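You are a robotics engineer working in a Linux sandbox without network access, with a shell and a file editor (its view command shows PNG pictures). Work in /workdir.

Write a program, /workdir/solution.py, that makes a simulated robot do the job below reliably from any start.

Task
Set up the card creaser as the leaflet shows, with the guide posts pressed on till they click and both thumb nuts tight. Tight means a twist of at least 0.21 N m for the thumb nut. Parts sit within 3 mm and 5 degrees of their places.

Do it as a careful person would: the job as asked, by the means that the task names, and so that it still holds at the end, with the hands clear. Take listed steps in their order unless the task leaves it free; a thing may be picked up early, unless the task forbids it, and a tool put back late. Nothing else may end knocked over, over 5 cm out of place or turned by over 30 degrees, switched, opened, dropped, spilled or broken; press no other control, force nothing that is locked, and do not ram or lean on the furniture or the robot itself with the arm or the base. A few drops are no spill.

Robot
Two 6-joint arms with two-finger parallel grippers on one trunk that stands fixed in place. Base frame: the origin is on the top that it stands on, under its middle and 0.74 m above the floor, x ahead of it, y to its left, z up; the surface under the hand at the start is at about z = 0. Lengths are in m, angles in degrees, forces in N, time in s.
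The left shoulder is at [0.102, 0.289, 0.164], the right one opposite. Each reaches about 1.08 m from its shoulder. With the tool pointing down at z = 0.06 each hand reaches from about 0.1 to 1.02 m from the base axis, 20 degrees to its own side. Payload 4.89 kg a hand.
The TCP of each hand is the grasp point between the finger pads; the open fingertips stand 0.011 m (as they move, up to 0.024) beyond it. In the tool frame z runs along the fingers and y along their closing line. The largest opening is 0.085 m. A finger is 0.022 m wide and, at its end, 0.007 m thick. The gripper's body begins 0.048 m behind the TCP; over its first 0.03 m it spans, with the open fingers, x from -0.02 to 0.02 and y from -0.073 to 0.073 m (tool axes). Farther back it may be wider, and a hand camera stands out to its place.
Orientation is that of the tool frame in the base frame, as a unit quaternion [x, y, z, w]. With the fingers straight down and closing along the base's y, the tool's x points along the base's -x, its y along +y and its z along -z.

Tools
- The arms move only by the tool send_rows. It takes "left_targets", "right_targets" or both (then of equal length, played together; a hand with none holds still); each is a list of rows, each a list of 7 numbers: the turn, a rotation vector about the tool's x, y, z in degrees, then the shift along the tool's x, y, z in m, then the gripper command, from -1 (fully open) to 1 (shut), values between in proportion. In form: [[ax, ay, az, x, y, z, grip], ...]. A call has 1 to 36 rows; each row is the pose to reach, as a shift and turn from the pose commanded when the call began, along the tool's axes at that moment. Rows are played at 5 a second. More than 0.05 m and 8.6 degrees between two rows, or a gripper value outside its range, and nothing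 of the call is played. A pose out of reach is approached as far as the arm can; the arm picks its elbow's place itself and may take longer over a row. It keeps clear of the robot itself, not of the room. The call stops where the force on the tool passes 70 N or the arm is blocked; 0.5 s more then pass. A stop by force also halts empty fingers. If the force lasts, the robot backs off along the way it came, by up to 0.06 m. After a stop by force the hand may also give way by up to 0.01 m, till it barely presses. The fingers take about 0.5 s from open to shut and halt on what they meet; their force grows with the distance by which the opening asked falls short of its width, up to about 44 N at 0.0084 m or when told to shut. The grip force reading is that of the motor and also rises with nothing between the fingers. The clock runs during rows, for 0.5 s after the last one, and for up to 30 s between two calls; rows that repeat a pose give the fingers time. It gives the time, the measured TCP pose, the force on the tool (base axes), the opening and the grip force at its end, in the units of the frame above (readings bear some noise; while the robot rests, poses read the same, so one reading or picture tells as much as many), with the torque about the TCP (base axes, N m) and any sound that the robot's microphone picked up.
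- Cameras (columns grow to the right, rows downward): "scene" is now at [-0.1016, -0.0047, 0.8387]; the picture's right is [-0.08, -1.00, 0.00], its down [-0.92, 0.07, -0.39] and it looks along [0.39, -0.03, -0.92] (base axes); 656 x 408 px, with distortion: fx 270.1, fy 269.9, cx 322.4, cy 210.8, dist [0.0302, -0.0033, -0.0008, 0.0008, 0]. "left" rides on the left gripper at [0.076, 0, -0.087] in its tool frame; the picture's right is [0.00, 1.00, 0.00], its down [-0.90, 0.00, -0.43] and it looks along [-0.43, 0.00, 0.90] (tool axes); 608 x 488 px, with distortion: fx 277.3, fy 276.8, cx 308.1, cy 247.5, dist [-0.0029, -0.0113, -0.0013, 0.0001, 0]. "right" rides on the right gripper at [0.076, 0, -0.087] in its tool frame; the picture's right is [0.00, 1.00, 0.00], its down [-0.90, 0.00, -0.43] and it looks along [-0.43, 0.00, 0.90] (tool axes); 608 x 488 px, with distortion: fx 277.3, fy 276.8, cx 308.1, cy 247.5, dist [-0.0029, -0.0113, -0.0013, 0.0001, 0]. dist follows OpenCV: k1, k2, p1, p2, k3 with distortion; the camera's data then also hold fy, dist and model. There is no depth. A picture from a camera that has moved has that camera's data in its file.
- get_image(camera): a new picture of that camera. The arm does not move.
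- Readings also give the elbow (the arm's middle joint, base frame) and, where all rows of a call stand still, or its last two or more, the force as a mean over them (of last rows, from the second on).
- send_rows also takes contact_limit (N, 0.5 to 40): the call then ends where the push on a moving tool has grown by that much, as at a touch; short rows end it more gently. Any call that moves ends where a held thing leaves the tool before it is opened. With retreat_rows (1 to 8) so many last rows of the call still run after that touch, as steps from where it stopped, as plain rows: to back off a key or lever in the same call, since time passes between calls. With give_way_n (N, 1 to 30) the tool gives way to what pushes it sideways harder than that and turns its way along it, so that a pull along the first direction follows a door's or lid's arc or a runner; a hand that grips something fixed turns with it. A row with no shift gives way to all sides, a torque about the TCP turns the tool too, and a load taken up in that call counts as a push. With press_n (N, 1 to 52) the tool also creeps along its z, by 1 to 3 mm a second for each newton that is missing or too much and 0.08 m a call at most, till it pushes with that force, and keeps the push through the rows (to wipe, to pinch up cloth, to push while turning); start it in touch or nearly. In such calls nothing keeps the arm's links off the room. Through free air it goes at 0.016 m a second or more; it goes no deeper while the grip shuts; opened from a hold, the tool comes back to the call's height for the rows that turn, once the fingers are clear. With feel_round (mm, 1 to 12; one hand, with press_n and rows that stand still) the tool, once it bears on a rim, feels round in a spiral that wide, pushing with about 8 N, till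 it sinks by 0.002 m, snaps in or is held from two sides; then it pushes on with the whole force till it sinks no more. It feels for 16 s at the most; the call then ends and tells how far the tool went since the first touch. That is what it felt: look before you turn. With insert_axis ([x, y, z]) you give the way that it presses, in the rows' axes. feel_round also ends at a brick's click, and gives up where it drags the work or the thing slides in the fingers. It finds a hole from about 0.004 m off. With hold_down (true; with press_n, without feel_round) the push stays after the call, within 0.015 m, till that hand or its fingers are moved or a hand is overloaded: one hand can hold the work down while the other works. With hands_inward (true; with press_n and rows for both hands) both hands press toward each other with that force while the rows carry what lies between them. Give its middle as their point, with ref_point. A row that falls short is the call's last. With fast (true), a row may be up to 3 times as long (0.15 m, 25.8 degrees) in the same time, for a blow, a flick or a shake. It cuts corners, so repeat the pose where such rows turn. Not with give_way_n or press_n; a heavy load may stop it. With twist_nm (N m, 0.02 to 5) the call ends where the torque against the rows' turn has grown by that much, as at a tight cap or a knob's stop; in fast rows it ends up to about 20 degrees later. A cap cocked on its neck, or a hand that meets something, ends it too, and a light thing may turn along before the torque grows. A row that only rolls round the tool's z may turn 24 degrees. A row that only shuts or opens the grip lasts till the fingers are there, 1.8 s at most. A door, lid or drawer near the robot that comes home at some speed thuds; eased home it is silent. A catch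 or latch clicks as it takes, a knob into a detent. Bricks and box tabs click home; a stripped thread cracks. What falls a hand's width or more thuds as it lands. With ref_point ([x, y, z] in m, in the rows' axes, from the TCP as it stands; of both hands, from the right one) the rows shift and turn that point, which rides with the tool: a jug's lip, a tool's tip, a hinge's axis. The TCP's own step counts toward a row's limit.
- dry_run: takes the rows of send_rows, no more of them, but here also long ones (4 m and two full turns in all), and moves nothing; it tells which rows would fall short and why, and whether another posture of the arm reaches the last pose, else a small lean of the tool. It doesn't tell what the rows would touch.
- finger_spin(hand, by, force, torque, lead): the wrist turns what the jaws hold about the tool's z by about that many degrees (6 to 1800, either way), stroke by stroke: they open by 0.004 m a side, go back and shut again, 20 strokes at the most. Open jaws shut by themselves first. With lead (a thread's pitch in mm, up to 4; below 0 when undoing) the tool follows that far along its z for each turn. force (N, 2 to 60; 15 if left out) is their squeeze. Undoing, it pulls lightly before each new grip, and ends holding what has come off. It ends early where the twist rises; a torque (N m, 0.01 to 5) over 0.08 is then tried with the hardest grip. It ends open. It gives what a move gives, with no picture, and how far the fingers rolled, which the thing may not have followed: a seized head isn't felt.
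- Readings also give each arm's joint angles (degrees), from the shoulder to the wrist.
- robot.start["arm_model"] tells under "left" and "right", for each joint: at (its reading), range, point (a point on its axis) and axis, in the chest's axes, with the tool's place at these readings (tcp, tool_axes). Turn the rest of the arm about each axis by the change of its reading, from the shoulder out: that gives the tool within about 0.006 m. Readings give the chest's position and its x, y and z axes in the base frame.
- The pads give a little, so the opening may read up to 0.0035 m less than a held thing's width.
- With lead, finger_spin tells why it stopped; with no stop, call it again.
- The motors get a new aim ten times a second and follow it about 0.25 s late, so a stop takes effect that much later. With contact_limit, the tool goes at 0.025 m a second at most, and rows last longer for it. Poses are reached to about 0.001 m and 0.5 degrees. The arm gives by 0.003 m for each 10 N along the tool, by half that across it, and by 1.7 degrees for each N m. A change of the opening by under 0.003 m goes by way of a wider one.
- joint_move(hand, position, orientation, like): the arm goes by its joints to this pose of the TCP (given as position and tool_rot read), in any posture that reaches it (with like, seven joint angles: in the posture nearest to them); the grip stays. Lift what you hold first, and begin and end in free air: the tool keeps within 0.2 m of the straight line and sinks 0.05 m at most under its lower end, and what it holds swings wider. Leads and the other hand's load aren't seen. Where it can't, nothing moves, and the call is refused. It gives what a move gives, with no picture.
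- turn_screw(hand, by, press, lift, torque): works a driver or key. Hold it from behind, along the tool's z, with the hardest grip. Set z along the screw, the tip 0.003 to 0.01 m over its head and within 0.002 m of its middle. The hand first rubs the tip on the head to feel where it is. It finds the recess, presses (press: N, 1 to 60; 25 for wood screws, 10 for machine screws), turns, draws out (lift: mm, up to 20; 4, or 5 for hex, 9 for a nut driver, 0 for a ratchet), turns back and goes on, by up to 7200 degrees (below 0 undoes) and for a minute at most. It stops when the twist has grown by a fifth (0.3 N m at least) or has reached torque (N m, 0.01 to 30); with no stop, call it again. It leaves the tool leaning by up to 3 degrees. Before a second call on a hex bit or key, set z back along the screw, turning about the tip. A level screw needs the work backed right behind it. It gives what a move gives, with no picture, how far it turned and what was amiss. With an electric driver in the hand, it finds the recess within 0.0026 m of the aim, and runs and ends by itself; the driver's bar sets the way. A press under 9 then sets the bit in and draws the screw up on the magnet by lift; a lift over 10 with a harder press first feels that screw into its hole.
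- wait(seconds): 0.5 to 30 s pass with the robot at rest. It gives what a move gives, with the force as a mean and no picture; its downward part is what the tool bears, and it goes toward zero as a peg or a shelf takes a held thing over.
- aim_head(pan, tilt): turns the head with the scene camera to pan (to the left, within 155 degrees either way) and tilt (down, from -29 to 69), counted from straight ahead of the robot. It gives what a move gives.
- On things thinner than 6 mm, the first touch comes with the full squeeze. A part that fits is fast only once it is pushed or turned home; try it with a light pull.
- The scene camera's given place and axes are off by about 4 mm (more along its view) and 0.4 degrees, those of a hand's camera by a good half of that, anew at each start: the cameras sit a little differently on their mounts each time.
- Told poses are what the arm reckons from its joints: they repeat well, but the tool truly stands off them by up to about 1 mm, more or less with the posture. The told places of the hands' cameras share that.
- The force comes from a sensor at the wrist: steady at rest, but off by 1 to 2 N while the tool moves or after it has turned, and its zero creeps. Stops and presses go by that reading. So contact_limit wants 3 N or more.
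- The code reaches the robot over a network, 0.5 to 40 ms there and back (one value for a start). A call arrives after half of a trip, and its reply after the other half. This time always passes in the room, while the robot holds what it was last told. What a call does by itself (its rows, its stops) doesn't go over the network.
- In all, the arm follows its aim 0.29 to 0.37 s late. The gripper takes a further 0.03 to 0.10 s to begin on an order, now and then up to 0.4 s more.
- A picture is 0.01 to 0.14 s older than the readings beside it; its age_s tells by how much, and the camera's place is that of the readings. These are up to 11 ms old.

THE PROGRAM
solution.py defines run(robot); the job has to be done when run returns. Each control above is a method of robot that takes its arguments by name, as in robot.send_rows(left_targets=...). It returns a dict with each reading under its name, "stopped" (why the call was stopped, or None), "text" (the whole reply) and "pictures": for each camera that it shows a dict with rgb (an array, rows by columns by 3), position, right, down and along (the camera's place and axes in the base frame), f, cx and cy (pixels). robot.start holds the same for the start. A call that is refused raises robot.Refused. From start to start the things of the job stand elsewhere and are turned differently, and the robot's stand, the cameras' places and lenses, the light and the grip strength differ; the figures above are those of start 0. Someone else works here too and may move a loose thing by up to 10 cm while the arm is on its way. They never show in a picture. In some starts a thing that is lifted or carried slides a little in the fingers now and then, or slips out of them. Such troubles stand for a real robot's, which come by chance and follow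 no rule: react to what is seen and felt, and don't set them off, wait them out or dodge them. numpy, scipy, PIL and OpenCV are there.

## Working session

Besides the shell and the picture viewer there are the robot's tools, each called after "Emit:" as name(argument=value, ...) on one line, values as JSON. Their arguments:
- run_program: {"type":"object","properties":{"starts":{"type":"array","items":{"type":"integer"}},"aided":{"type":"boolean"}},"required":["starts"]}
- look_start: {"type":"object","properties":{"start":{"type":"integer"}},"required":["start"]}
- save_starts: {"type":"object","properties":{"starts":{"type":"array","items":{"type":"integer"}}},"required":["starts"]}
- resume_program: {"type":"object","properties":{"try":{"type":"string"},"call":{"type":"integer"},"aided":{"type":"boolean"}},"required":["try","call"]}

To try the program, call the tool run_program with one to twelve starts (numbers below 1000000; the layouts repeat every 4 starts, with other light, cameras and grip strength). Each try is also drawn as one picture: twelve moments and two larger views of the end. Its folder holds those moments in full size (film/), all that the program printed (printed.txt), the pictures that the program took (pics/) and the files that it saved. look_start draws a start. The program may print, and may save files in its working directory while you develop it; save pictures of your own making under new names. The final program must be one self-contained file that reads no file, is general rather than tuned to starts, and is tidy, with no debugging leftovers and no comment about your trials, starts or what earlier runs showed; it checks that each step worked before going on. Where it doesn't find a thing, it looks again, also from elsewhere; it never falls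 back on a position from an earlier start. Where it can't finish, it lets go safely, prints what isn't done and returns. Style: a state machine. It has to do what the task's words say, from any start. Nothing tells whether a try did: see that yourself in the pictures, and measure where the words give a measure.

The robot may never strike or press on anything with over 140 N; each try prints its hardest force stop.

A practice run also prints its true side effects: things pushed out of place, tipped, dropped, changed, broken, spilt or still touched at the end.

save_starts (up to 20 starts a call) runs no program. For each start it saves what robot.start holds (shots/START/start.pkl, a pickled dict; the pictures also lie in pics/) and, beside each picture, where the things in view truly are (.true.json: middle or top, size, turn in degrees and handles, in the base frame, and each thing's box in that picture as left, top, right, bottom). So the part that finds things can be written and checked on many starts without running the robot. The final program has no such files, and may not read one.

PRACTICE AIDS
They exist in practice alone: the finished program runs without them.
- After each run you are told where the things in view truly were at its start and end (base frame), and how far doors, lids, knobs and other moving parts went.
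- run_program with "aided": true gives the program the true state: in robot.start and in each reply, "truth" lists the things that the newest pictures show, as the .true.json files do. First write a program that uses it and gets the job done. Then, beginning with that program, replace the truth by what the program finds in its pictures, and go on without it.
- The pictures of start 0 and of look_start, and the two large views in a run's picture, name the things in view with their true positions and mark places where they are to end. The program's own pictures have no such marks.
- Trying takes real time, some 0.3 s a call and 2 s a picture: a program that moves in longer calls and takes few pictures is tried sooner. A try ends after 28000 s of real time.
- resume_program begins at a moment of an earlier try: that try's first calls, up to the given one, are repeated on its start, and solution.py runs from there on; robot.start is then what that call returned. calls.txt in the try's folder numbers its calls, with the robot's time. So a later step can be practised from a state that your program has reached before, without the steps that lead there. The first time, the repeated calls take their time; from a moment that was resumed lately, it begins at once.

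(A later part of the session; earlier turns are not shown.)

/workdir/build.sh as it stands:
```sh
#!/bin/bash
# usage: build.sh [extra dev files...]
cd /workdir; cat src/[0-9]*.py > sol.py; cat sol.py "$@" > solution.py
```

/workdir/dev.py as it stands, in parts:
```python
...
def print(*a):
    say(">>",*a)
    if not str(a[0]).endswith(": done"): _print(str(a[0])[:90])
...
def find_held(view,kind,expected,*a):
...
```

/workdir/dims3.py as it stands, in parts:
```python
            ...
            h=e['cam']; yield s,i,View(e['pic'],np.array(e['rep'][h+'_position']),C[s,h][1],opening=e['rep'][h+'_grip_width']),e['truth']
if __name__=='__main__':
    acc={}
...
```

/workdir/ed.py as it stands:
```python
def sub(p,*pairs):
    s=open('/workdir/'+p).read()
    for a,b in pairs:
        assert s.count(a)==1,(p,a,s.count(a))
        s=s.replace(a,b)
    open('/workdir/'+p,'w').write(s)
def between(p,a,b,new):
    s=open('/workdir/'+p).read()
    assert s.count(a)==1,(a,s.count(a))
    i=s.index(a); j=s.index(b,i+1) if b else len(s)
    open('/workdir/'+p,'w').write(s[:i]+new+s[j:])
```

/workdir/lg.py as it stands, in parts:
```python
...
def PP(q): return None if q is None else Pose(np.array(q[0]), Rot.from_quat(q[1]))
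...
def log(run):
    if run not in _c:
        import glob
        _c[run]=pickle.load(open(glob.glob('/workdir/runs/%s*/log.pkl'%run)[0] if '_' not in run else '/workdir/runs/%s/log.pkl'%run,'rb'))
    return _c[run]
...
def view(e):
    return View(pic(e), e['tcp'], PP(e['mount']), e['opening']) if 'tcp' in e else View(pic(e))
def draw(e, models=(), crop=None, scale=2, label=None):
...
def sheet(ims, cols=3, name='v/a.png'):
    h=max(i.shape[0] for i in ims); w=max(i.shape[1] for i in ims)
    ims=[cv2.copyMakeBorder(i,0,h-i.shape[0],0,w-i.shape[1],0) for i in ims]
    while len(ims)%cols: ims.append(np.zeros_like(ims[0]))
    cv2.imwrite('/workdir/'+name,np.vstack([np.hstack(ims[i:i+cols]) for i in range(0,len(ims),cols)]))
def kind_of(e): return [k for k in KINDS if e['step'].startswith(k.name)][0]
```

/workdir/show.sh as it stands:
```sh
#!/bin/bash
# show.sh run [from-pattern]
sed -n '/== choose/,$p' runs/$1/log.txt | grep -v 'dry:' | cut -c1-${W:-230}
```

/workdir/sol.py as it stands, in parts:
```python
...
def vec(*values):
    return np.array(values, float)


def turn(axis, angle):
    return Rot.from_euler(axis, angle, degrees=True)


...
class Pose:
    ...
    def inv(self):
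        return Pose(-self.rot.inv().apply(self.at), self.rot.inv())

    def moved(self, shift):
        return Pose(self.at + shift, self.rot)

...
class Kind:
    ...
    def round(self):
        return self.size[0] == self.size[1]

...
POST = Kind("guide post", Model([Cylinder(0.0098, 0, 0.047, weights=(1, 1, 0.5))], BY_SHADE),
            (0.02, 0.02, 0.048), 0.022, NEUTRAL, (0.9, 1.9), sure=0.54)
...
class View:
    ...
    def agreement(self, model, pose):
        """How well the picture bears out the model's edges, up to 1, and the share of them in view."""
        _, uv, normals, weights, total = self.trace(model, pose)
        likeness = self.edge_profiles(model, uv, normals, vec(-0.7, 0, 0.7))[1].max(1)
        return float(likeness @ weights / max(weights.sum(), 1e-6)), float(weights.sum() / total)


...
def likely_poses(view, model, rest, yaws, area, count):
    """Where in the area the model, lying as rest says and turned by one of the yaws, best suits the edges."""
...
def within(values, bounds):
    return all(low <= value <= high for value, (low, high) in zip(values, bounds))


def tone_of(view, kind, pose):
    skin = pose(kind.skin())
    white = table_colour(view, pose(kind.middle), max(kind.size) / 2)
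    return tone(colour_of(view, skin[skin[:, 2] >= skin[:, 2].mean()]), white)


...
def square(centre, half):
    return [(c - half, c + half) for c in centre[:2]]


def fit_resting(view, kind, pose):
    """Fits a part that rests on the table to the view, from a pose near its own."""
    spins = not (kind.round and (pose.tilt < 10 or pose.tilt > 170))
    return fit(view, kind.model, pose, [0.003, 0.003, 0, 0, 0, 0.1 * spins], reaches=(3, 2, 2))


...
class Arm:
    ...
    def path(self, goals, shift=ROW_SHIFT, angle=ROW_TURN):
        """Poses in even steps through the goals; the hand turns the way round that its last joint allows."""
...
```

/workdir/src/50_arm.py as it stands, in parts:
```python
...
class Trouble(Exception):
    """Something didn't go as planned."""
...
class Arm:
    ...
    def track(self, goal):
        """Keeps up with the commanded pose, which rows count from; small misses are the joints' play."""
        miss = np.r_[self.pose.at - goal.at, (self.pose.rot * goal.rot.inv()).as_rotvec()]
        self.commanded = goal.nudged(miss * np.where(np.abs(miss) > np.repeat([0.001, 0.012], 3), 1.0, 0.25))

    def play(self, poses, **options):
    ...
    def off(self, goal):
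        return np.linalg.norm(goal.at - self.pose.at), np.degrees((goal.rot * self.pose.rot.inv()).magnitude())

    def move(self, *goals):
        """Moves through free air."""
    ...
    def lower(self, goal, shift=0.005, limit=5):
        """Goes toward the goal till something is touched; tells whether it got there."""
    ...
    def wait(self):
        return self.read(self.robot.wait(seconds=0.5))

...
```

```bash
cd /workdir; for s in 21 22; do echo "--- $s"; ./show.sh 015_start$s | head -22 | cut -c1-170; done; echo --- 27;  ./show.sh 015_start27 | sed -n '/choose guide post on the amber/,$p' | grep -v "pic " | head -24 | cut -c1-170
```

```text
--- 21
== choose guide post on the black side 0
== approach guide post on the black side 1
  part [ 0.266  -0.1985  0.024 ] tilt 0 0.86
  #52 88.6 r 16  [0.2657, -0.1985, 0.1157] yaw 90.2 tilt 0.4 F [-2.1, 3.1, -7.0] Tz 0.09 w 0.0359 
== aim guide post on the black side 1
  part [ 0.266  -0.1985  0.024 ] tilt 0 0.86
  #54 pic 10
== search guide post on the black side 1
  #56 92.2 r 6  [0.2662, -0.1486, 0.2497] yaw 90.1 tilt 0.2 F [-1.5, 2.3, -8.0] Tz 0.06 w 0.085 
  #58 pic 11
    map card guide [0.4163 0.191  0.0225] 111 0 0.73 0.37
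    map blue spacer [0.3808 0.3536 0.034 ] 0 0 0.90 0.52
    map guide post [0.3205 0.3768 0.024 ] 0 0 0.56 0.52
    map red spacer [0.0675 0.0998 0.0185] 0 0 0.96 0.41
    map yellow spacer [0.1835 0.1814 0.009 ] 0 0 0.95 0.37
    map ridged wheel [0.1031 0.1664 0.007 ] 0 0 0.95 0.41
    map ridged wheel [0.2691 0.2776 0.007 ] 0 0 0.91 0.40
    map thumb nut [0.1317 0.2946 0.0085] 0 0 0.90 0.45
    map blue spacer [ 0.2587 -0.3004  0.034 ] 0 0 0.93 0.21
    map grooved wheel [ 0.3526 -0.1619  0.007 ] 0 0 0.91 0.25
    map thumb nut [ 0.1701 -0.2956  0.0085] 0 0 0.81 0.23
    map red spacer [ 0.0891 -0.0284  0.0185] 0 0 0.97 0.43
--- 22
== choose guide post on the black side 0
== approach guide post on the black side 1
  part [ 0.2945 -0.2365  0.024 ] tilt 0 0.74
  #51 84.2 r 14  [0.2946, -0.2368, 0.1156] yaw 75.0 tilt 0.2 F [-2.3, -1.1, -2.9] Tz 0.08 w 0.036 
== aim guide post on the black side 1
  part [ 0.2945 -0.2365  0.024 ] tilt 0 0.74
  #53 pic 9
== search guide post on the black side 1
  #55 87.8 r 6  [0.3075, -0.1879, 0.2498] yaw 74.9 tilt 0.0 F [-2.1, -1.0, -2.9] Tz 0.05 w 0.0852 
  #57 pic 10
    map card guide [0.4059 0.1189 0.0225] 109 0 0.80 0.39
    map ridged wheel [0.1759 0.276  0.007 ] 0 0 0.62 0.45
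    map yellow spacer [0.3242 0.1976 0.009 ] 0 0 0.96 0.35
    map red spacer [0.0845 0.0852 0.0185] 0 0 0.95 0.40
    map red spacer [ 0.0642 -0.0592  0.0185] 0 0 0.95 0.43
    map ridged wheel [0.264  0.2904 0.007 ] 0 0 0.88 0.41
    map blue spacer [0.3698 0.2974 0.034 ] 0 0 0.85 0.41
    map thumb nut [0.1017 0.2757 0.0085] 0 0 0.68 0.45
    map guide post [0.201  0.2243 0.024 ] 0 0 0.55 0.38
    map thumb nut [ 0.1989 -0.2405  0.0085] 0 0 0.94 0.23
    map yellow spacer [ 0.2389 -0.0961  0.009 ] 0 0 0.95 0.38
    map guide post [ 0.2945 -0.2364  0.024 ] 0 0 0.95 0.34
--- 27
== choose guide post on the amber side 0
== search guide post on the amber side 1
  #79 126.8 r 15  [0.4241, -0.4114, 0.3789] yaw -20.3 tilt 0.2 F [-3.1, 6.1, 1.0] Tz 0.0 w 0.0851 
  #80 131.1 r 18  [0.1353, -0.1558, 0.7006] yaw 44.7 tilt 0.4 F [-1.2, 2.1, -0.2] Tz -0.01 w 0.0851 
  #82 135.5 l 19  [0.1417, -0.2445, 0.2491] yaw -109.1 tilt 0.2 F [-1.3, 0.1, 0.6] Tz 0.23 w 0.0851 
  #86 142.1 l 19  [0.4259, 0.4098, 0.3794] yaw 19.9 tilt 0.3 F [-0.1, 0.6, -0.4] Tz -0.05 w 0.0851 
  #87 146.5 r 19  [0.4247, -0.4103, 0.3791] yaw -20.0 tilt 0.3 F [-3.3, 5.1, 1.0] Tz 0.05 w 0.0851 
  #89 149.6 r 12  [0.161, -0.096, 0.2497] yaw -86.7 tilt 0.3 F [-5.2, 9.2, 1.3] Tz 0.04 w 0.0851 
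  #93 154.0 r 8  [0.3651, -0.2447, 0.2497] yaw -67.8 tilt 0.1 F [-5.5, 8.0, 1.1] Tz 0.01 w 0.0851 
  #97 158.0 r 6  [0.3823, -0.0826, 0.2502] yaw -44.0 tilt 0.2 F [-4.3, 6.1, 0.9] Tz 0.01 w 0.0851 
  #101 162.9 r 10  [0.4253, -0.4107, 0.3791] yaw -20.3 tilt 0.3 F [-3.4, 6.0, 1.1] Tz 0.02 w 0.0851 
  #105 168.1 l 22  [0.1243, 0.0962, 0.2496] yaw -133.6 tilt 0.1 F [-0.6, 0.5, 0.9] Tz 0.26 w 0.0851 
  #109 175.3 l 22  [0.4267, 0.4099, 0.3798] yaw 19.9 tilt 0.3 F [-0.5, 0.9, 0.0] Tz -0.06 w 0.0851 
  #110 179.5 l 18  [0.1339, 0.1548, 0.7003] yaw -45.0 tilt 0.1 F [-0.2, 0.9, 0.1] Tz 0.12 w 0.0851 
  #112 184.2 r 20  [0.1394, 0.3125, 0.2501] yaw 111.8 tilt 0.3 F [0.5, -1.1, 0.3] Tz -0.01 w 0.0851 
  #116 191.1 r 20  [0.4254, -0.4089, 0.3788] yaw -20.0 tilt 0.1 F [-3.2, 5.4, 0.8] Tz 0.01 w 0.0851 
  #117 195.6 l 19  [0.4256, 0.4103, 0.38] yaw 20.0 tilt 0.1 F [0.5, 0.6, -0.4] Tz -0.04 w 0.0851 
  #119 198.1 l 9  [0.3852, 0.1637, 0.2494] yaw 39.0 tilt 0.3 F [0.1, 1.1, -0.1] Tz -0.09 w 0.0851 
    map blue spacer [ 0.3995 -0.2774  0.034 ] 0 0 0.91 0.21
    map thumb nut [ 0.1055 -0.2045  0.0085] 0 0 0.93 0.39
    map yellow spacer [ 0.2837 -0.1004  0.009 ] 0 0 0.96 0.35
    map grooved wheel [ 0.2673 -0.1796  0.007 ] 0 0 0.94 0.37
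    map grooved wheel [ 0.174  -0.2075  0.007 ] 0 0 0.88 0.41
    map red spacer [ 0.1162 -0.0494  0.0185] 0 0 0.94 0.40
```

```bash
cd /workdir && python3 -c "
from lg import *
ims=[]
for run,i in (('015_start21',10),('015_start22',9)):
    e=log(run)[i]; v=view(e); p=PP(e['part']); q=fit_resting(v,POST,p)
    print(v.agreement(POST.model,q),tone_of(v,POST,q),v.grain, len(likely_poses(v,POST.model,Pose(np.zeros(3)),[0],square(p.at,0.02),40)))
    ims.append(draw(e,crop=(200,130,420,350),scale=2))
L=log('015_start27')
for i,e in enumerate(L):
    if e['state']=='aim' and 'amber' in e['step']:
        v=view(e); p=PP(e['part']); q=fit_resting(v,POST,p)
        print(i,p.at,v.agreement(POST.model,q),tone_of(v,POST,q),v.grain); ims.append(draw(e,crop=(200,130,420,350),scale=2)); break
sheet(ims,3)
"; ./show.sh 015_start25 | grep -v "pic \|part " | head -48 | cut -c1-200
```

```text
(0.311486974150379, 1.0) (np.float32(1.1158717), np.float32(0.00348332), np.float32(0.012805469)) [0.3933 0.2037 0.189 ] 2
(0.4066431274359016, 1.0) (np.float32(1.1871872), np.float32(0.013740344), np.float32(0.03336651)) [0.3285 0.1938 0.175 ] 4
21 [0.4216 0.2456 0.    ] (0.48290828701697636, 1.0) (np.float32(1.2356296), np.float32(0.014809827), np.float32(0.038569786)) [0.7804 0.4515 0.3949]
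== choose guide post on the black side 0
== approach guide post on the black side 1
  #52 88.9 r 16  [0.2651, -0.1991, 0.1149] yaw 90.0 tilt 0.3 F [-0.8, 0.6, 2.4] Tz -0.04 w 0.0363 
== aim guide post on the black side 1
== pick guide post on the black side 1
  #56 91.6 r 1  [0.2652, -0.1991, 0.115] yaw 89.8 tilt 0.0 F [-0.7, 1.1, 2.6] Tz -0.05 w 0.0363 
  #57 95.1 r 14 {'contact_limit': 5} [0.2651, -0.1997, 0.0446] yaw 89.8 tilt 0.0 F [0.2, 0.1, 0.0] Tz -0.01 w 0.0363 
  JUDGE [0.2131 0.0477 0.    ] [0.76 1.  ]
  #60 97.7 r 3  [0.2651, -0.1997, 0.0448] yaw 89.8 tilt 0.0 F [-0.19, 0.1, 0.49] Tz -0.02 w 0.02 
  #61 99.4 r 5  [0.2643, -0.2001, 0.2609] yaw 89.8 tilt 0.0 F [0.1, -0.1, -0.8] Tz -0.03 w 0.02 
== carry guide post on the black side 1
  #63 101.7 r 8  [0.3003, 0.039, 0.2598] yaw 79.5 tilt 0.1 F [-0.1, 0.0, -0.5] Tz -0.01 w 0.02 
  HELD guide post [-0.166  0.    44.8  ] (array([-0.0926,  0.1322,  0.    ]), 'swing 0.0', array([0.42, 0.53]))
  #66 103.8 r 1  [0.3002, 0.0388, 0.2598] yaw 79.5 tilt 0.1 F [0.0, -0.3, -0.5] Tz -0.01 w 0.02 
  #67 111.7 r 36 {'contact_limit': 5} [0.3011, 0.0389, 0.0822] yaw 79.5 tilt 0.1 F [0.0, 0.3, 0.1] Tz 0.03 w 0.02 
  #68 112.6 r 1 {'contact_limit': 5} [0.301, 0.0388, 0.0766] yaw 79.5 tilt 0.1 F [-0.1, -0.1, -0.1] Tz -0.01 w 0.02 
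  #69 114.7 r 11 {'contact_limit': 4} [0.3012, 0.039, 0.0666] yaw 79.5 tilt 0.1 F [-0.2, -0.4, 0.7] Tz -0.01 w 0.02 ['stopped in row 8 (right hand): TOUCH']
  #70 115.8 r 6 {'contact_limit': 4} [0.3011, 0.039, 0.0665] yaw 79.5 tilt 0.1 F [-0.5, 0.2, 0.6] Tz 0.0 w 0.02 ['stopped in row 3 (right hand): TOUCH']
  #71 117.9 r 7 {'press_n': 16} [0.3006, 0.0384, 0.0588] yaw 79.5 tilt 0.3 F [-2.21, -2.5, 11.54] Tz 0.04 w 0.02 ['heard: snap']
  #72 120.3 r 3  [0.3006, 0.0384, 0.0588] yaw 79.6 tilt 0.3 F [0.02, 0.05, -0.45] Tz 0.02 w 0.0283 
  #73 122.0 r 5  [0.3008, 0.0385, 0.2369] yaw 79.6 tilt 0.3 F [0.0, 0.4, -0.8] Tz -0.01 w 0.0283 
>> guide post on the black side: the right hand didn't get where it was sent
== choose guide post on the black side 2
== approach guide post on the black side 3
  #76 126.8 r 15  [0.4269, -0.409, 0.3813] yaw -19.9 tilt 0.3 F [1.0, -1.0, -3.8] Tz 0.05 w 0.0283 
  #78 131.7 l 19  [0.3215, 0.3711, 0.1153] yaw 135.3 tilt 0.1 F [-4.2, -5.0, -5.5] Tz 0.1 w 0.0357 
== aim guide post on the black side 3
== pick guide post on the black side 3
  #82 134.2 l 1  [0.3216, 0.3734, 0.1148] yaw 135.2 tilt 0.0 F [-4.5, -5.0, -5.0] Tz 0.1 w 0.0357 
  #83 137.7 l 14 {'contact_limit': 5} [0.3225, 0.3729, 0.0455] yaw 135.2 tilt 0.0 F [0.2, 0.0, 0.2] Tz 0.01 w 0.0357 
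  JUDGE [ 0.3848 -0.0683  0.    ] [0.67 1.  ]
  #86 140.5 l 3  [0.3224, 0.3728, 0.0453] yaw 135.2 tilt 0.0 F [0.13, 0.29, 0.3] Tz 0.01 w 0.02 
  #87 142.2 l 5  [0.3209, 0.3731, 0.261] yaw 135.2 tilt 0.0 F [0.0, 0.0, -0.9] Tz -0.02 w 0.02 
== carry guide post on the black side 3
  #89 144.9 l 10  [0.3004, 0.04, 0.2616] yaw 79.1 tilt 0.3 F [1.5, 1.9, 1.4] Tz -0.03 w 0.02 
  HELD guide post [-0.1705  0.     45.3   ] (array([-0.4159,  0.0768,  0.    ]), 'swing 0.0', array([0.48, 0.56]))
  #93 147.1 l 1  [0.3005, 0.039, 0.2595] yaw 79.3 tilt 0.3 F [1.9, 1.8, 1.3] Tz -0.03 w 0.02 
  HELD guide post [-0.5863  0.0768 45.3   ] (array([-0.0248,  0.0195,  0.    ]), 'swing 0.0', array([0.48, 0.57]))
  #96 149.1 l 1  [0.3005, 0.039, 0.2595] yaw 79.3 tilt 0.3 F [1.6, 1.2, 1.3] Tz -0.03 w 0.02 
  #97 156.3 l 36 {'contact_limit': 5} [0.3015, 0.039, 0.1072] yaw 79.3 tilt 0.3 F [0.0, -0.3, 0.6] Tz 0.01 w 0.02 ['stopped in row 33 (left hand): TOUCH']
  #98 157.3 l 6 {'contact_limit': 5} [0.3015, 0.039, 0.1072] yaw 79.3 tilt 0.3 F [0.1, 0.0, 0.6] Tz 0.0 w 0.02 ['stopped in row 2 (left hand): TOUCH']
  #99 159.4 l 7 {'press_n': 16} [0.3016, 0.0386, 0.1071] yaw 79.1 tilt 0.1 F [-3.12, 1.56, 14.6] Tz -0.02 w 0.02 
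  #100 176.3 l 3 {'press_n': 20, 'feel_round': 3} [0.2987, 0.0395, 0.107] yaw 78.6 tilt 0.5 F [-0.31, -0.19, 7.7] Tz 0.0 w 0.02 ['the left tool went since the first touch: [-0.0028, 0.0009, 0.0]']
== draw_back guide post on the black side 3
>> guide post on the black side: it didn't go on, trying again
  #101 177.8 l 4  [0.2983, 0.0408, 0.257] yaw 79.6 tilt 0.4 F [-0.5, -0.1, -0.4] Tz -0.01 w 0.02 
== carry guide post on the black side 4
  #104 179.8 l 1  [0.3007, 0.0386, 0.2604] yaw 77.9 tilt 0.1 F [-0.3, 0.0, -0.7] Tz -0.02 w 0.02 
```

View /workdir/v/a.png

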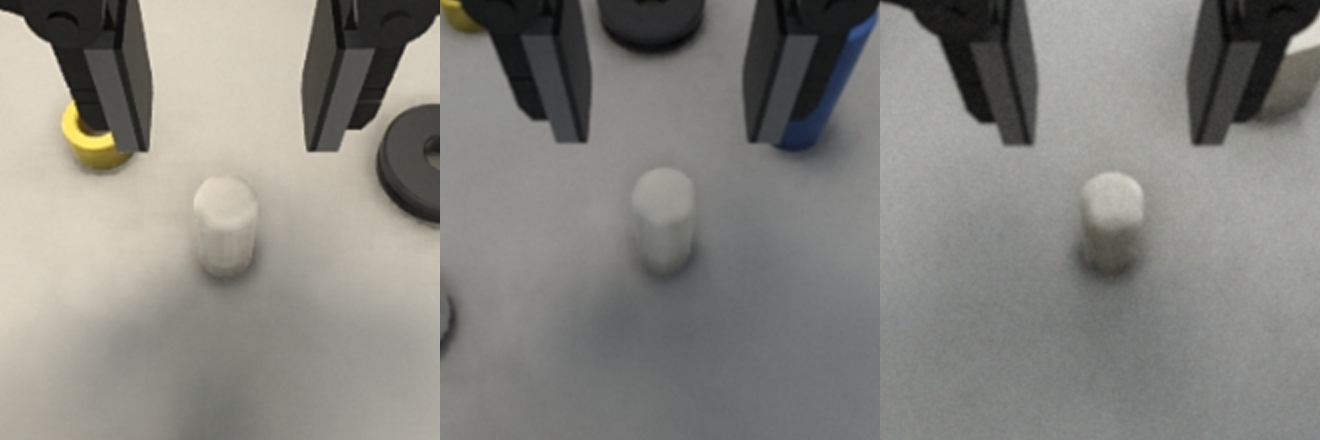

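```bash
cd /workdir && sed -n 70,76p runs/015_start25/calls.txt | cut -c1-250; grep -v "dry:" runs/015_start26/log.txt | grep -B9 -A22 "didn't get where" | cut -c1-200; sed -n '/== prove_tight/,$p' runs/015_start26/log.txt | head -20 | cut -c1-250
```

```text
70 115.8 s send_rows
71 117.9 s send_rows
72 120.3 s send_rows
73 122.0 s send_rows
74 123.0 s wait
75 123.0 s dry_run
76 126.8 s send_rows
== pick ridged wheel on the amber side 1
  part [0.176 0.276 0.007] tilt 0 0.94
  #325 475.4 r 1  [0.1766, 0.2759, 0.1148] yaw -15.3 tilt 0.3 F [-3.9, -0.4, 0.1] Tz -0.14 w 0.066 
  #326 479.8 r 19 {'contact_limit': 5} [0.1766, 0.2758, 0.0227] yaw -15.3 tilt 0.2 F [0.5, 0.0, 0.3] Tz 0.0 w 0.066 
  #328 pic 52
  JUDGE [-0.2648  0.1108  0.    ] [0.85 1.  ]
  #329 482.2 r 3  [0.1766, 0.2758, 0.023] yaw -14.9 tilt 0.2 F [0.04, -0.37, 0.58] Tz 0.0 w 0.0493 
      true slide [ -1.1  -7.4 193.4] 0
  #330 484.1 r 6  [0.1766, 0.2755, 0.216] yaw -14.9 tilt 0.3 F [0.1, -0.4, 1.2] Tz -0.02 w 0.0 ['stopped in row 6 (right hand): the held thing left the tool; the commanded pose is now the measured one
>> ridged wheel on the amber side: the right hand didn't get where it was sent
== set_down ridged wheel on the amber side 2
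      true slide [195.6 -63.8  29. ] 0
  #332 486.9 r 11  [0.3807, 0.2801, 0.0505] yaw -14.9 tilt 0.4 F [0.6, -0.3, 0.2] Tz -0.01 w 0.0 
      true slide [195.7 -63.8  28.8] 0
  #334 pic 53
== lost ridged wheel on the amber side 2
>> ridged wheel on the amber side: it slipped out of the fingers
  #335 489.6 r 5  [0.3809, 0.2795, 0.2448] yaw -14.9 tilt 0.3 F [0.2, -0.2, -0.2] Tz -0.02 w 0.0 
  #336 491.4 r 3  [0.381, 0.2796, 0.2447] yaw -14.9 tilt 0.3 F [0.14, -0.06, -0.23] Tz -0.02 w 0.0853 
== search ridged wheel on the amber side 2
  #338 493.2 r 6  [0.2239, 0.2629, 0.2502] yaw -14.9 tilt 0.2 F [0.5, -0.3, 0.1] Tz -0.02 w 0.0853 
  #340 pic 54
    map bridge bar [ 0.4025 -0.0393  0.006 ] 59 0 0.86 0.38
    map yellow spacer [0.325  0.1965 0.009 ] 0 0 0.93 0.27
    map yellow spacer [ 0.2378 -0.0967  0.009 ] 0 0 0.93 0.24
    map thumb nut [ 0.1984 -0.2413  0.0085] 0 0 0.92 0.24
    map thumb nut [0.1029 0.2736 0.0085] 0 0 0.92 0.20
    map ridged wheel [0.175  0.2683 0.007 ] 0 0 0.97 0.34
    plate right [0.2445 0.0495 0.    ] 0.01 [0.001  0.0009 0.0016]
    plate left [0.2449 0.0497 0.    ] -0.28 [ 0.0012  0.0009 -0.0015]
== choose ridged wheel on the amber side 2
== approach ridged wheel on the amber side 3
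== prove_tight  0
  #511 1007.6 l 6  [0.2453, 0.0755, 0.2452] yaw -90.2 tilt 0.2 F [-6.0, -2.9, 4.1] Tz 0.03 w 0.0401 
  #512 1010.0 l 9 {'contact_limit': 5} [0.2452, 0.0751, 0.2041] yaw -90.2 tilt 0.2 F [-0.5, 0.0, -0.2] Tz 0.02 w 0.0401 
  #513 1011.4 l 3  [0.2451, 0.0752, 0.2042] yaw -90.2 tilt 0.2 F [-0.53, 0.21, 0.84] Tz 0.13 w 0.0296 
  #514 1012.3 l 21 {'twist_nm': 0.26} [0.2451, 0.0752, 0.2041] yaw -90.6 tilt 0.1 F [0.4, 0.3, -0.1] Tz -0.09 w 0.0296 ['stopped in row 3 (left hand): the torque grew by the amount asked; the commanded pose is now the measured one']
  #515 1013.7 l 3  [0.2451, 0.0752, 0.2041] yaw -90.4 tilt 0.2 F [-0.17, 0.1, -0.35] Tz 0.0 w 0.0405 
  #516 1014.5 l 1  [0.2446, 0.0757, 0.2446] yaw -90.4 tilt 0.0 F [0.1, -0.2, -0.8] Tz -0.02 w 0.0405 
== prove_tight  0
  dry: left hand would fall short: (row 8: joint 6 at its end (1 is at the shoulder); short by 0.001 m and 48.0 degrees; another posture 
  dry: left hand would fall short: (row 8: joint 6 at its end (1 is at the shoulder); short by 0.002 m and 55.0 degrees; another posture 
>> finishing: the left arm finds no way to where it is needed
== choose  1
== prove_tight  1
  dry: left hand would fall short: (row 8: joint 6 at its end (1 is at the shoulder); short by 0.001 m and 48.0 degrees; another posture 
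  dry: left hand would fall short: (row 8: joint 6 at its end (1 is at the shoulder); short by 0.002 m and 55.0 degrees; another posture 
>> finishing: the left arm finds no way to where it is needed
== choose  2
== prove_tight  2
  dry: left hand would fall short: (row 8: joint 6 at its end (1 is at the shoulder); short by 0.001 m and 48.0 degrees; another posture 
  dry: left hand would fall short: (row 8: joint 6 at its end (1 is at the shoulder); short by 0.002 m and 55.0 degrees; another posture 
```

```bash
cd /workdir && for s in 23 24 25 26 27 28; do echo "--- $s"; grep -v "dry:" runs/015_start$s/log.txt | awk '/^==/{st=$0} /true slide/{if(prev!=$0 && $0!~/[0-9][0-9]\.[0-9]\] 0$/ && $0!~/ [6-9]\.[0-9]\] 0$/)print st,$0; prev=$0} /HELD by|>>.*(slip|didn|no )/{print $0} /== (search|set_down|lost|draw)/{print}' | uniq | head -24| cut -c1-150; done
```

```text
--- 23
== search guide post on the amber side 1
== search card guide 1
== set_down thumb nut on the amber side 1
  HELD by truth [ 0.7357  0.0815 -0.0992] 2.95999217989376
== set_down thumb nut on the black side 1
  HELD by truth [ 0.5956  0.1576 -0.3012] 3.8668721872875835
>> finishing: the right arm finds no way to where it is needed
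--- 24
== fit_part grooved wheel on the black side 1       true slide [-0.7 -0.2 71. ] 0
>> finishing: the left arm finds no way to where it is needed
--- 25
>> guide post on the black side: the right hand didn't get where it was sent
== draw_back guide post on the black side 3
>> guide post on the black side: it didn't go on, trying again
== draw_back guide post on the black side 4
>> guide post on the black side: it didn't go on, trying again
== draw_back guide post on the black side 5
>> guide post on the black side: it didn't go on, trying again
== set_down guide post on the black side 6
== draw_back guide post on the black side 7
>> guide post on the black side: it didn't go on, trying again
== draw_back guide post on the black side 8
>> guide post on the black side: it didn't go on, trying again
== set_down guide post on the black side 9
--- 26
== search red spacer on the black side 1
>> ridged wheel on the amber side: the right hand didn't get where it was sent
== set_down ridged wheel on the amber side 2
== set_down ridged wheel on the amber side 2       true slide [195.6 -63.8  29. ] 0
== lost ridged wheel on the amber side 2
>> ridged wheel on the amber side: it slipped out of the fingers
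== search ridged wheel on the amber side 2
>> finishing: the left arm finds no way to where it is needed
--- 27
== search guide post on the amber side 1
== search guide post on the amber side 2
== search guide post on the amber side 3
== search guide post on the amber side 4
== search guide post on the amber side 5
== search guide post on the amber side 6
== search guide post on the amber side 7
== search guide post on the amber side 8
== search guide post on the amber side 9
--- 28
== search red spacer on the amber side 2
== fit_part grooved wheel on the black side 1       true slide [-1.4  0.  69. ] 0
== set_down thumb nut on the black side 1
  HELD by truth [-0.3632  0.0037  0.6164] 2.9502378863263345
>> finishing: the right arm finds no way to where it is needed
```

```bash
cd /workdir && for s in 014_start20 015_start23 015_start24 015_start26 015_start27 015_start28; do grep -v "dry:\|true sl" runs/$s/log.txt | grep -B3 "== check" | grep -A2 "press_n" | grep -v "^--" | awk '{print}' | sed 's/yaw.*tilt [0-9.]* //; s/Tz.*w/w/' | cut -c1-130 | head -6; done; grep -v "dry:" runs/015_start23/log.txt | sed -n '/== carry thumb nut on the amber/,/== tighten/p' | grep "==\|HELD" | cut -c1-150
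```

```text
  #71 113.8 r 7 {'press_n': 16} [0.3004, 0.0377, 0.0601] F [-4.37, -3.16, 13.39] w 0.02 ['heard: snap']
  #72 115.8 r 3  [0.3002, 0.0377, 0.06] F [-0.08, 0.12, 0.3] w 0.0285 
  #73 117.4 r 5  [0.301, 0.0376, 0.2399] F [-0.1, 0.2, -0.1] w 0.0285 
  #207 324.5 r 3 {'press_n': 10, 'feel_round': 3} [0.2442, 0.0215, 0.1422] F [-0.12, 2.13, 4.74] went since the first touch: [-0.0
  #208 326.8 r 3  [0.2441, 0.0216, 0.1422] F [0.07, -0.03, 0.28] w 0.0585 
  #209 328.0 r 3  [0.2438, 0.0239, 0.2427] F [-0.1, 0.0, -0.4] w 0.0585 
  #249 384.6 l 3 {'press_n': 10, 'feel_round': 3} [0.2445, 0.0242, 0.1425] F [0.48, -1.14, 5.08] w the measured one']
  #250 386.1 l 3  [0.2445, 0.0242, 0.1425] F [0.9, -0.74, 1.27] w 0.0577 
  #251 387.3 l 3  [0.2443, 0.0245, 0.2451] F [1.0, 0.0, 0.5] w 0.0577 
  #304 475.3 l 3 {'press_n': 10, 'feel_round': 3} [0.2446, 0.0745, 0.1429] F [-0.08, -1.03, 3.91] w the measured one']
  #305 476.8 l 3  [0.2446, 0.0744, 0.1429] F [0.36, -0.33, 1.01] w 0.0357 
  #306 478.0 l 3  [0.2445, 0.0743, 0.2446] F [0.4, -0.6, 0.0] w 0.0357 
  #305 458.1 r 3 {'press_n': 10, 'feel_round': 3} [0.2452, 0.0234, 0.1556] F [0.32, -3.34, 4.08] w the measured one']
  #306 459.6 r 3  [0.2452, 0.0234, 0.1556] F [0.22, 0.12, -0.24] w 0.058 
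  #307 460.7 r 2  [0.2454, 0.0225, 0.245] F [-0.2, 0.3, -0.2] w 0.058 
  #73 116.6 r 3 {'press_n': 20, 'feel_round': 3} [0.3004, 0.0374, 0.0592] F [-0.48, -3.65, 10.79] w the measured one']
  #74 118.0 r 3  [0.3003, 0.0375, 0.0592] F [0.18, 0.87, 0.23] w 0.0286 
  #75 119.6 r 5  [0.2989, 0.0377, 0.2451] F [0.4, 0.2, 0.1] w 0.0286 
  #311 455.5 r 3 {'press_n': 10, 'feel_round': 3} [0.2449, 0.0238, 0.1558] F [-0.68, -2.41, 4.75] w the measured one']
  #312 456.9 r 3  [0.2449, 0.0238, 0.1557] F [0.33, -0.29, 0.07] w 0.0585 
  #313 457.9 r 2  [0.2446, 0.0231, 0.245] F [0.1, -0.2, 0.0] w 0.0585 
  #71 116.1 r 7 {'press_n': 16} [0.301, 0.0397, 0.0591] F [-2.22, -2.99, 10.7] w 0.0201 ['heard: snap']
  #72 118.4 r 3  [0.301, 0.0397, 0.0591] F [-0.38, -0.8, 0.24] w 0.0285 
  #73 120.0 r 5  [0.3009, 0.039, 0.2396] F [-0.2, -0.1, -0.1] w 0.0285 
  #71 116.4 r 7 {'press_n': 16} [0.3006, 0.039, 0.0597] F [-1.67, -2.17, 10.01] w 0.0199 ['heard: snap']
  #72 118.1 r 3  [0.3006, 0.0389, 0.0596] F [0.07, 0.3, -0.38] w 0.0283 
  #73 119.8 r 5  [0.3013, 0.039, 0.2394] F [-0.1, 0.0, -0.6] w 0.0283 
  #170 261.7 l 3 {'press_n': 10, 'feel_round': 3} [0.245, 0.0757, 0.1429] F [-1.66, 0.27, 6.1] w the measured one']
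  #171 263.2 l 3  [0.2449, 0.0757, 0.1429] F [0.32, -0.35, -0.08] w 0.0364 
  #172 264.5 l 3  [0.2446, 0.0754, 0.2447] F [-0.2, -0.8, -0.2] w 0.0364 
== carry thumb nut on the amber side 1
== set_down thumb nut on the amber side 1
  HELD thumb nut [ 2.3964  0.     26.8948] (array([ 0.1133,  0.0142, -0.    ]), 'swing 15.0', array([0.72, 0.75]))
== choose thumb nut on the amber side 1
== approach thumb nut on the amber side 2
== aim thumb nut on the amber side 2
== pick thumb nut on the amber side 2
== carry thumb nut on the amber side 2
  HELD thumb nut [ 0.2623  0.     26.701 ] (array([ 0.0549, -0.0696, -0.    ]), 'swing 0.0', array([0.7 , 0.73]))
== fit_part thumb nut on the amber side 2
== tighten thumb nut on the amber side 2
```

```bash
cd /workdir && cat > moved.py <<'EOF'
from lg import *
import sys
def events(run):
    known=[]; out=[]
    L=log(run)
    for i,e in enumerate(L):
        for t in e['truth'] or []:
            if t['name']=='leaflet': continue
            c=np.array(t['centre'])
            if c[2]>0.06 or (abs(c[0]-.245)<.08 and abs(c[1]-.05)<.08 and t['tilt']<5): continue
            if 'tcp' in e and e['held'] and np.linalg.norm(c-e['tcp'])<0.06: continue
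            m=[k for k in known if k[0]==t['name'] and np.linalg.norm(k[1]-c)<0.003]
            if not m:
                same=[k for k in known if k[0]==t['name']]
                n={'card guide':1,'bridge bar':1}.get(t['name'],2)
                if len(same)>=n or t['tilt']>5: out.append('%d t=%.0f %s [%s]: %s now %s tilt %d (were %s)'%(i,e['t'],e['state'],e['step'],t['name'],c,t['tilt'],[k[1][:2] for k in same]))
                known.append((t['name'],c))
    return out
if __name__=='__main__':
    import glob,os
    for p in sorted(glob.glob('runs/%s*'%sys.argv[1])):
        r=os.path.basename(p)
        for l in events(r): print(r,l.replace('array',''))
EOF
python3 moved.py 015; grep -v dry: runs/015_start28/log.txt | grep -B8 -A2 "== search" | cut -c1-150
for s in 014_start20 015_start2{3,4,6,8}; do grep -h "CHECK\|: done" runs/$s/log.txt | paste - - | sed 's/>> //; s/: done//; s/ on the//; s/ side//; s/CHECK//; s/array//' ; done | python3 -c "
import sys,re,collections
D=collections.defaultdict(list)
for l in sys.stdin:
    n=l.split('\t')[0]; v=[float(x) for x in re.findall(r'-?\d+\.\d*',l)]; D[n].append('%.2f/%.1f'%(v[0],v[-1]))
for k,v in D.items(): print(k,' '.join(v))"
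```

```text
015_start23 78 t=748 aim [thumb nut on the amber side]: thumb nut now [0.3   0.24  0.009] tilt 0 (were [([0.171, 0.345]), ([ 0.106, -0.203])])
015_start23 86 t=982 aim [thumb nut on the black side]: thumb nut now [ 0.241 -0.12   0.009] tilt 0 (were [([0.171, 0.345]), ([ 0.106, -0.203]), ([0.3 , 0.24])])
015_start25 20 t=257 aim [guide post on the black side]: guide post now [0.42  0.081 0.024] tilt 0 (were [([0.321, 0.373]), ([ 0.265, -0.199])])
015_start26 53 t=487 set_down [ridged wheel on the amber side]: ridged wheel now [0.175 0.269 0.007] tilt 0 (were [([0.176, 0.276]), ([0.264, 0.291])])
015_start28 23 t=225 pick [red spacer on the amber side]: red spacer now [0.374 0.165 0.019] tilt 0 (were [([0.313, 0.21 ]), ([ 0.084, -0.046])])
015_start28 79 t=949 aim [thumb nut on the black side]: thumb nut now [ 0.241 -0.12   0.009] tilt 0 (were [([0.19 , 0.333]), ([ 0.12 , -0.213])])
  #140 221.2 l 1  [0.3128, 0.2109, 0.1146] yaw -90.0 tilt 0.1 F [0.4, -0.1, 0.6] Tz 0.0 w 0.0441 
  #141 224.7 l 14 {'contact_limit': 5} [0.3125, 0.2104, 0.0474] yaw -90.0 tilt 0.1 F [0.0, 0.0, -0.2] Tz 0.0 w 0.0441 
  #143 pic 23
  JUDGE [0.4034 0.0403 0.    ] [-0.06  1.  ]
  #144 226.8 l 2  [0.3125, 0.2103, 0.1144] yaw -90.0 tilt 0.1 F [-0.3, 0.1, -0.5] Tz -0.02 w 0.0441 
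== aim red spacer on the amber side 2
  part [0.3127 0.2102 0.0185] tilt 0 0.94
  #146 pic 24
== search red spacer on the amber side 2
  #148 230.2 l 6  [0.3123, 0.1606, 0.2507] yaw -90.0 tilt 0.3 F [-0.7, 0.5, -0.4] Tz 0.01 w 0.0847 
  #150 pic 25
guide post black 0.95/1.3 0.72/0.6 0.96/0.8 0.94/1.9 0.96/1.1
guide post amber 0.87/1.0 0.70/0.2 0.89/0.9 0.85/1.4 0.89/0.4
card guide 0.70/0.5 0.67/1.3 0.68/1.6 0.71/1.3 0.70/2.2
red spacer amber 0.67/0.8 0.63/0.8 0.66/1.1 0.64/0.4 0.65/-0.0
red spacer black 0.57/2.6 0.66/-0.5 0.64/0.3 0.56/0.7 0.69/-0.4
grooved wheel black 0.35/-0.0 0.64/0.3 0.30/1.2 0.69/0.1 0.43/1.3 0.69/0.3 0.30/0.6 0.61/-0.4 0.53/0.6 0.72/-0.0
ridged wheel amber 0.73/0.5 0.74/-0.5 0.69/0.7 0.70/-0.2 0.74/-0.3 0.75/-0.8 0.71/1.5 0.75/-0.3 0.71/-0.2 0.79/-1.3
blue spacer amber 0.66/0.6 0.63/0.1 0.66/1.0 0.66/0.7 0.66/1.0
blue spacer black 0.67/1.5 0.66/-0.5 0.71/1.5 0.63/1.3 0.67/0.2
yellow spacer amber 0.72/0.9 0.72/0.8 0.67/1.1 0.69/0.8 0.72/0.8
yellow spacer black 0.68/0.5 0.72/0.6 0.67/0.4 0.65/1.3 0.74/0.3
bridge bar 0.77/1.7 0.70/1.3 0.80/1.8 0.76/1.4 0.79/1.9
thumb nut amber 0.88/0.5 0.80/0.8 0.77/1.2 0.70/1.5 0.81/1.2
thumb nut black 0.90/0.0 0.73/1.3 0.91/0.7 0.92/0.0 0.80/1.2
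```

```bash
cd /workdir && python3 - <<'EOF'
from ed import *
between('src/50_arm.py','    def rows(','    def track(','''    def rows(self, poses):
        """The poses as rows; their rotation vectors run on past a half turn without a jump."""
        rows, last = [], np.zeros(3)
        for step in (self.commanded.inv() * pose for pose in poses):
            spin = np.degrees(step.rot.as_rotvec())
            last = min(spin, spin * (1 - 360 / max(np.linalg.norm(spin), 1e-9)),
                       key=lambda option: np.linalg.norm(option - last) + 1e3 * (np.linalg.norm(option) > 355))
            rows.append([*last.tolist(), *step.at.tolist(), self.grip])
        return {self.name + "_targets": rows}

''')
between('src/50_arm.py','    def move(','    def lower(','''    def move(self, *goals):
        """Moves through free air."""
        stopped = self.play(self.path(list(goals)))["stopped"]
        if not stopped and not within(self.off(goals[-1]), ((0, 0.003), (0, 2))):
            self.wait()
            self.track(goals[-1])
            stopped = self.play(self.path([goals[-1]]))["stopped"]
        if stopped or not within(self.off(goals[-1]), ((0, 0.006), (0, 3))):
            raise Trouble(f"the {self.name} hand didn't get where it was sent: {stopped or 'it fell short'}")

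''')
EOF
./build.sh dev.py; cat > held1.py <<'EOF'
from lg import *
import collections, sys
rng=np.random.default_rng(0)
D=collections.defaultdict(list)
for run in ['014_start20']+['015_start%d'%s for s in (23,24,26,28)]:
    for i,e in enumerate(log(run)):
        if e['state']=='carry' and e['held']:
            k=kind_of(e); v=view(e); h=PP(e['held'])
            if 180-h.tilt>0.5: continue
            r0=find_held(v,k,h)
            tip=lambda p: p(np.zeros(3))
            def err(r): return None if r is None else np.r_[(tip(r)-tip(h))[::2]*1000,180-r.tilt]
            out=[err(r0)]
            for dx,dz,sw in ((0,-0.005,0),(0.004,-0.002,0),(-0.004,-0.002,0),(0.002,-0.003,6)):
                m=h(k.middle); p=Pose(np.zeros(3),turn('y',sw)*h.rot); p=p.moved(m-p(k.middle)+vec(dx,0,dz))
                out.append(err(find_held(v,k,p)))
            D[k.name].append(out)
for k,v in D.items():
    print(k,len(v))
    for j in range(5):
        a=np.array([o[j] for o in v if o[j] is not None]); print('   case',j,'none',len(v)-len(a),'mean',np.round(a.mean(0),1),'max',np.round(np.abs(a).max(0),1))
EOF
time python3 held1.py
```

```text
guide post 10
   case 0 none 1 mean [-0.7  0.6  0.7] max [3.1 5.4 6.5]
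   case 1 none 2 mean [-0.9  0.9  1.4] max [2.  2.9 2.5]
   case 2 none 1 mean [ 0.9 -0.9  0.5] max [2.  2.9 2.5]
   case 3 none 2 mean [-1.6  2.6  2.7] max [3.9 7.7 7.7]
   case 4 none 1 mean [-0.9  3.   4.4] max [6.5 8.  7.6]
card guide 5
   case 0 none 0 mean [-0.1 -0.   0. ] max [0.5 0.  0. ]
   case 1 none 0 mean [ 0.  -0.8  0.8] max [0.9 1.8 1.4]
   case 2 none 0 mean [ 1.7 -2.   0. ] max [2.2 2.  0. ]
   case 3 none 0 mean [-0.  -0.8  0.9] max [0.8 1.8 1.5]
   case 4 none 0 mean [ 0.7 -0.2  1. ] max [4.8 3.7 1.9]
red spacer 10
   case 0 none 0 mean [-0.1  0.   0. ] max [0.2 0.  0. ]
   case 1 none 0 mean [-0.8  0.6  0.5] max [1.5 4.  2.4]
   case 2 none 0 mean [ 1.  -1.3  0. ] max [1.8 2.  0.1]
   case 3 none 0 mean [-1.   1.   0.3] max [1.5 1.7 0.8]
   case 4 none 0 mean [-1.   1.1  0.4] max [1.5 1.8 0.8]
grooved wheel 10
   case 0 none 0 mean [-0.2  0.2  0.1] max [2.6 1.7 1.3]
   case 1 none 0 mean [-1.9  1.4  2. ] max [2.5 1.8 2.4]
   case 2 none 0 mean [-2.1  1.5  1.9] max [3.  2.5 2.9]
   case 3 none 0 mean [-1.9  1.4  2. ] max [2.3 2.5 2.9]
   case 4 none 0 mean [ 1.6 -2.2  5.1] max [2.6 3.  6. ]
ridged wheel 10
   case 0 none 0 mean [-0.  0.  0.] max [0.3 0.  0. ]
   case 1 none 0 mean [-1.2  1.1  1.2] max [2.2 1.9 1.6]
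   case 2 none 0 mean [-1.2  1.1  1.2] max [2.2 1.9 1.6]
   case 3 none 0 mean [-1.2  1.1  1.2] max [2.3 1.9 1.6]
   case 4 none 0 mean [-0.3  0.1  2.1] max [2.3 3.  6. ]
blue spacer 11
   case 0 none 0 mean [-0.  0.  0.] max [0.2 0.  0. ]
   case 1 none 0 mean [-0.6  0.5  0.3] max [1.1 1.  0.6]
   case 2 none 0 mean [ 1.  -1.3  0.1] max [2.1 2.  0.6]
   case 3 none 0 mean [-0.6  0.6  0.3] max [1.1 1.1 1. ]
   case 4 none 0 mean [-0.6  0.7  0.4] max [1.1 1.5 1. ]
yellow spacer 10
   case 0 none 0 mean [0. 0. 0.] max [0.5 0.  0. ]
   case 1 none 0 mean [0.  0.1 1.2] max [3.9 3.7 1.9]
   case 2 none 0 mean [ 1.8 -2.   0. ] max [2.1 2.  0. ]
   case 3 none 0 mean [-1.3  1.4  1.3] max [4.  4.2 3.6]
   case 4 none 0 mean [ 1.9 -1.3  4. ] max [4.1 3.  6. ]
bridge bar 5
   case 0 none 0 mean [ 0.4 -0.4  0.1] max [1.1 1.3 0.4]
   case 1 none 0 mean [ 0.5 -0.6  0.2] max [1.1 1.3 0.4]
   case 2 none 0 mean [ 0.5 -0.6  0.2] max [1.1 1.3 0.4]
   case 3 none 0 mean [ 0.5 -0.6  0.2] max [1.1 1.3 0.4]
   case 4 none 0 mean [ 0.5 -0.6  0.2] max [1.1 1.2 0.4]
thumb nut 13
   case 0 none 0 mean [-0.3  0.3  1.3] max [1.6 2.1 5.7]
   case 1 none 0 mean [-0.3  0.6  2.5] max [2.4 1.9 5.7]
   case 2 none 0 mean [ 0.7 -0.4  1.7] max [2.1 2.  3. ]
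   case 3 none 0 mean [-1.9  2.2  2. ] max [5.2 5.3 5.5]
   case 4 none 0 mean [ 3.  -2.5  5.6] max [3.9 3.  6. ]
real	0m35.401s
user	0m35.138s
sys	0m0.400s
```

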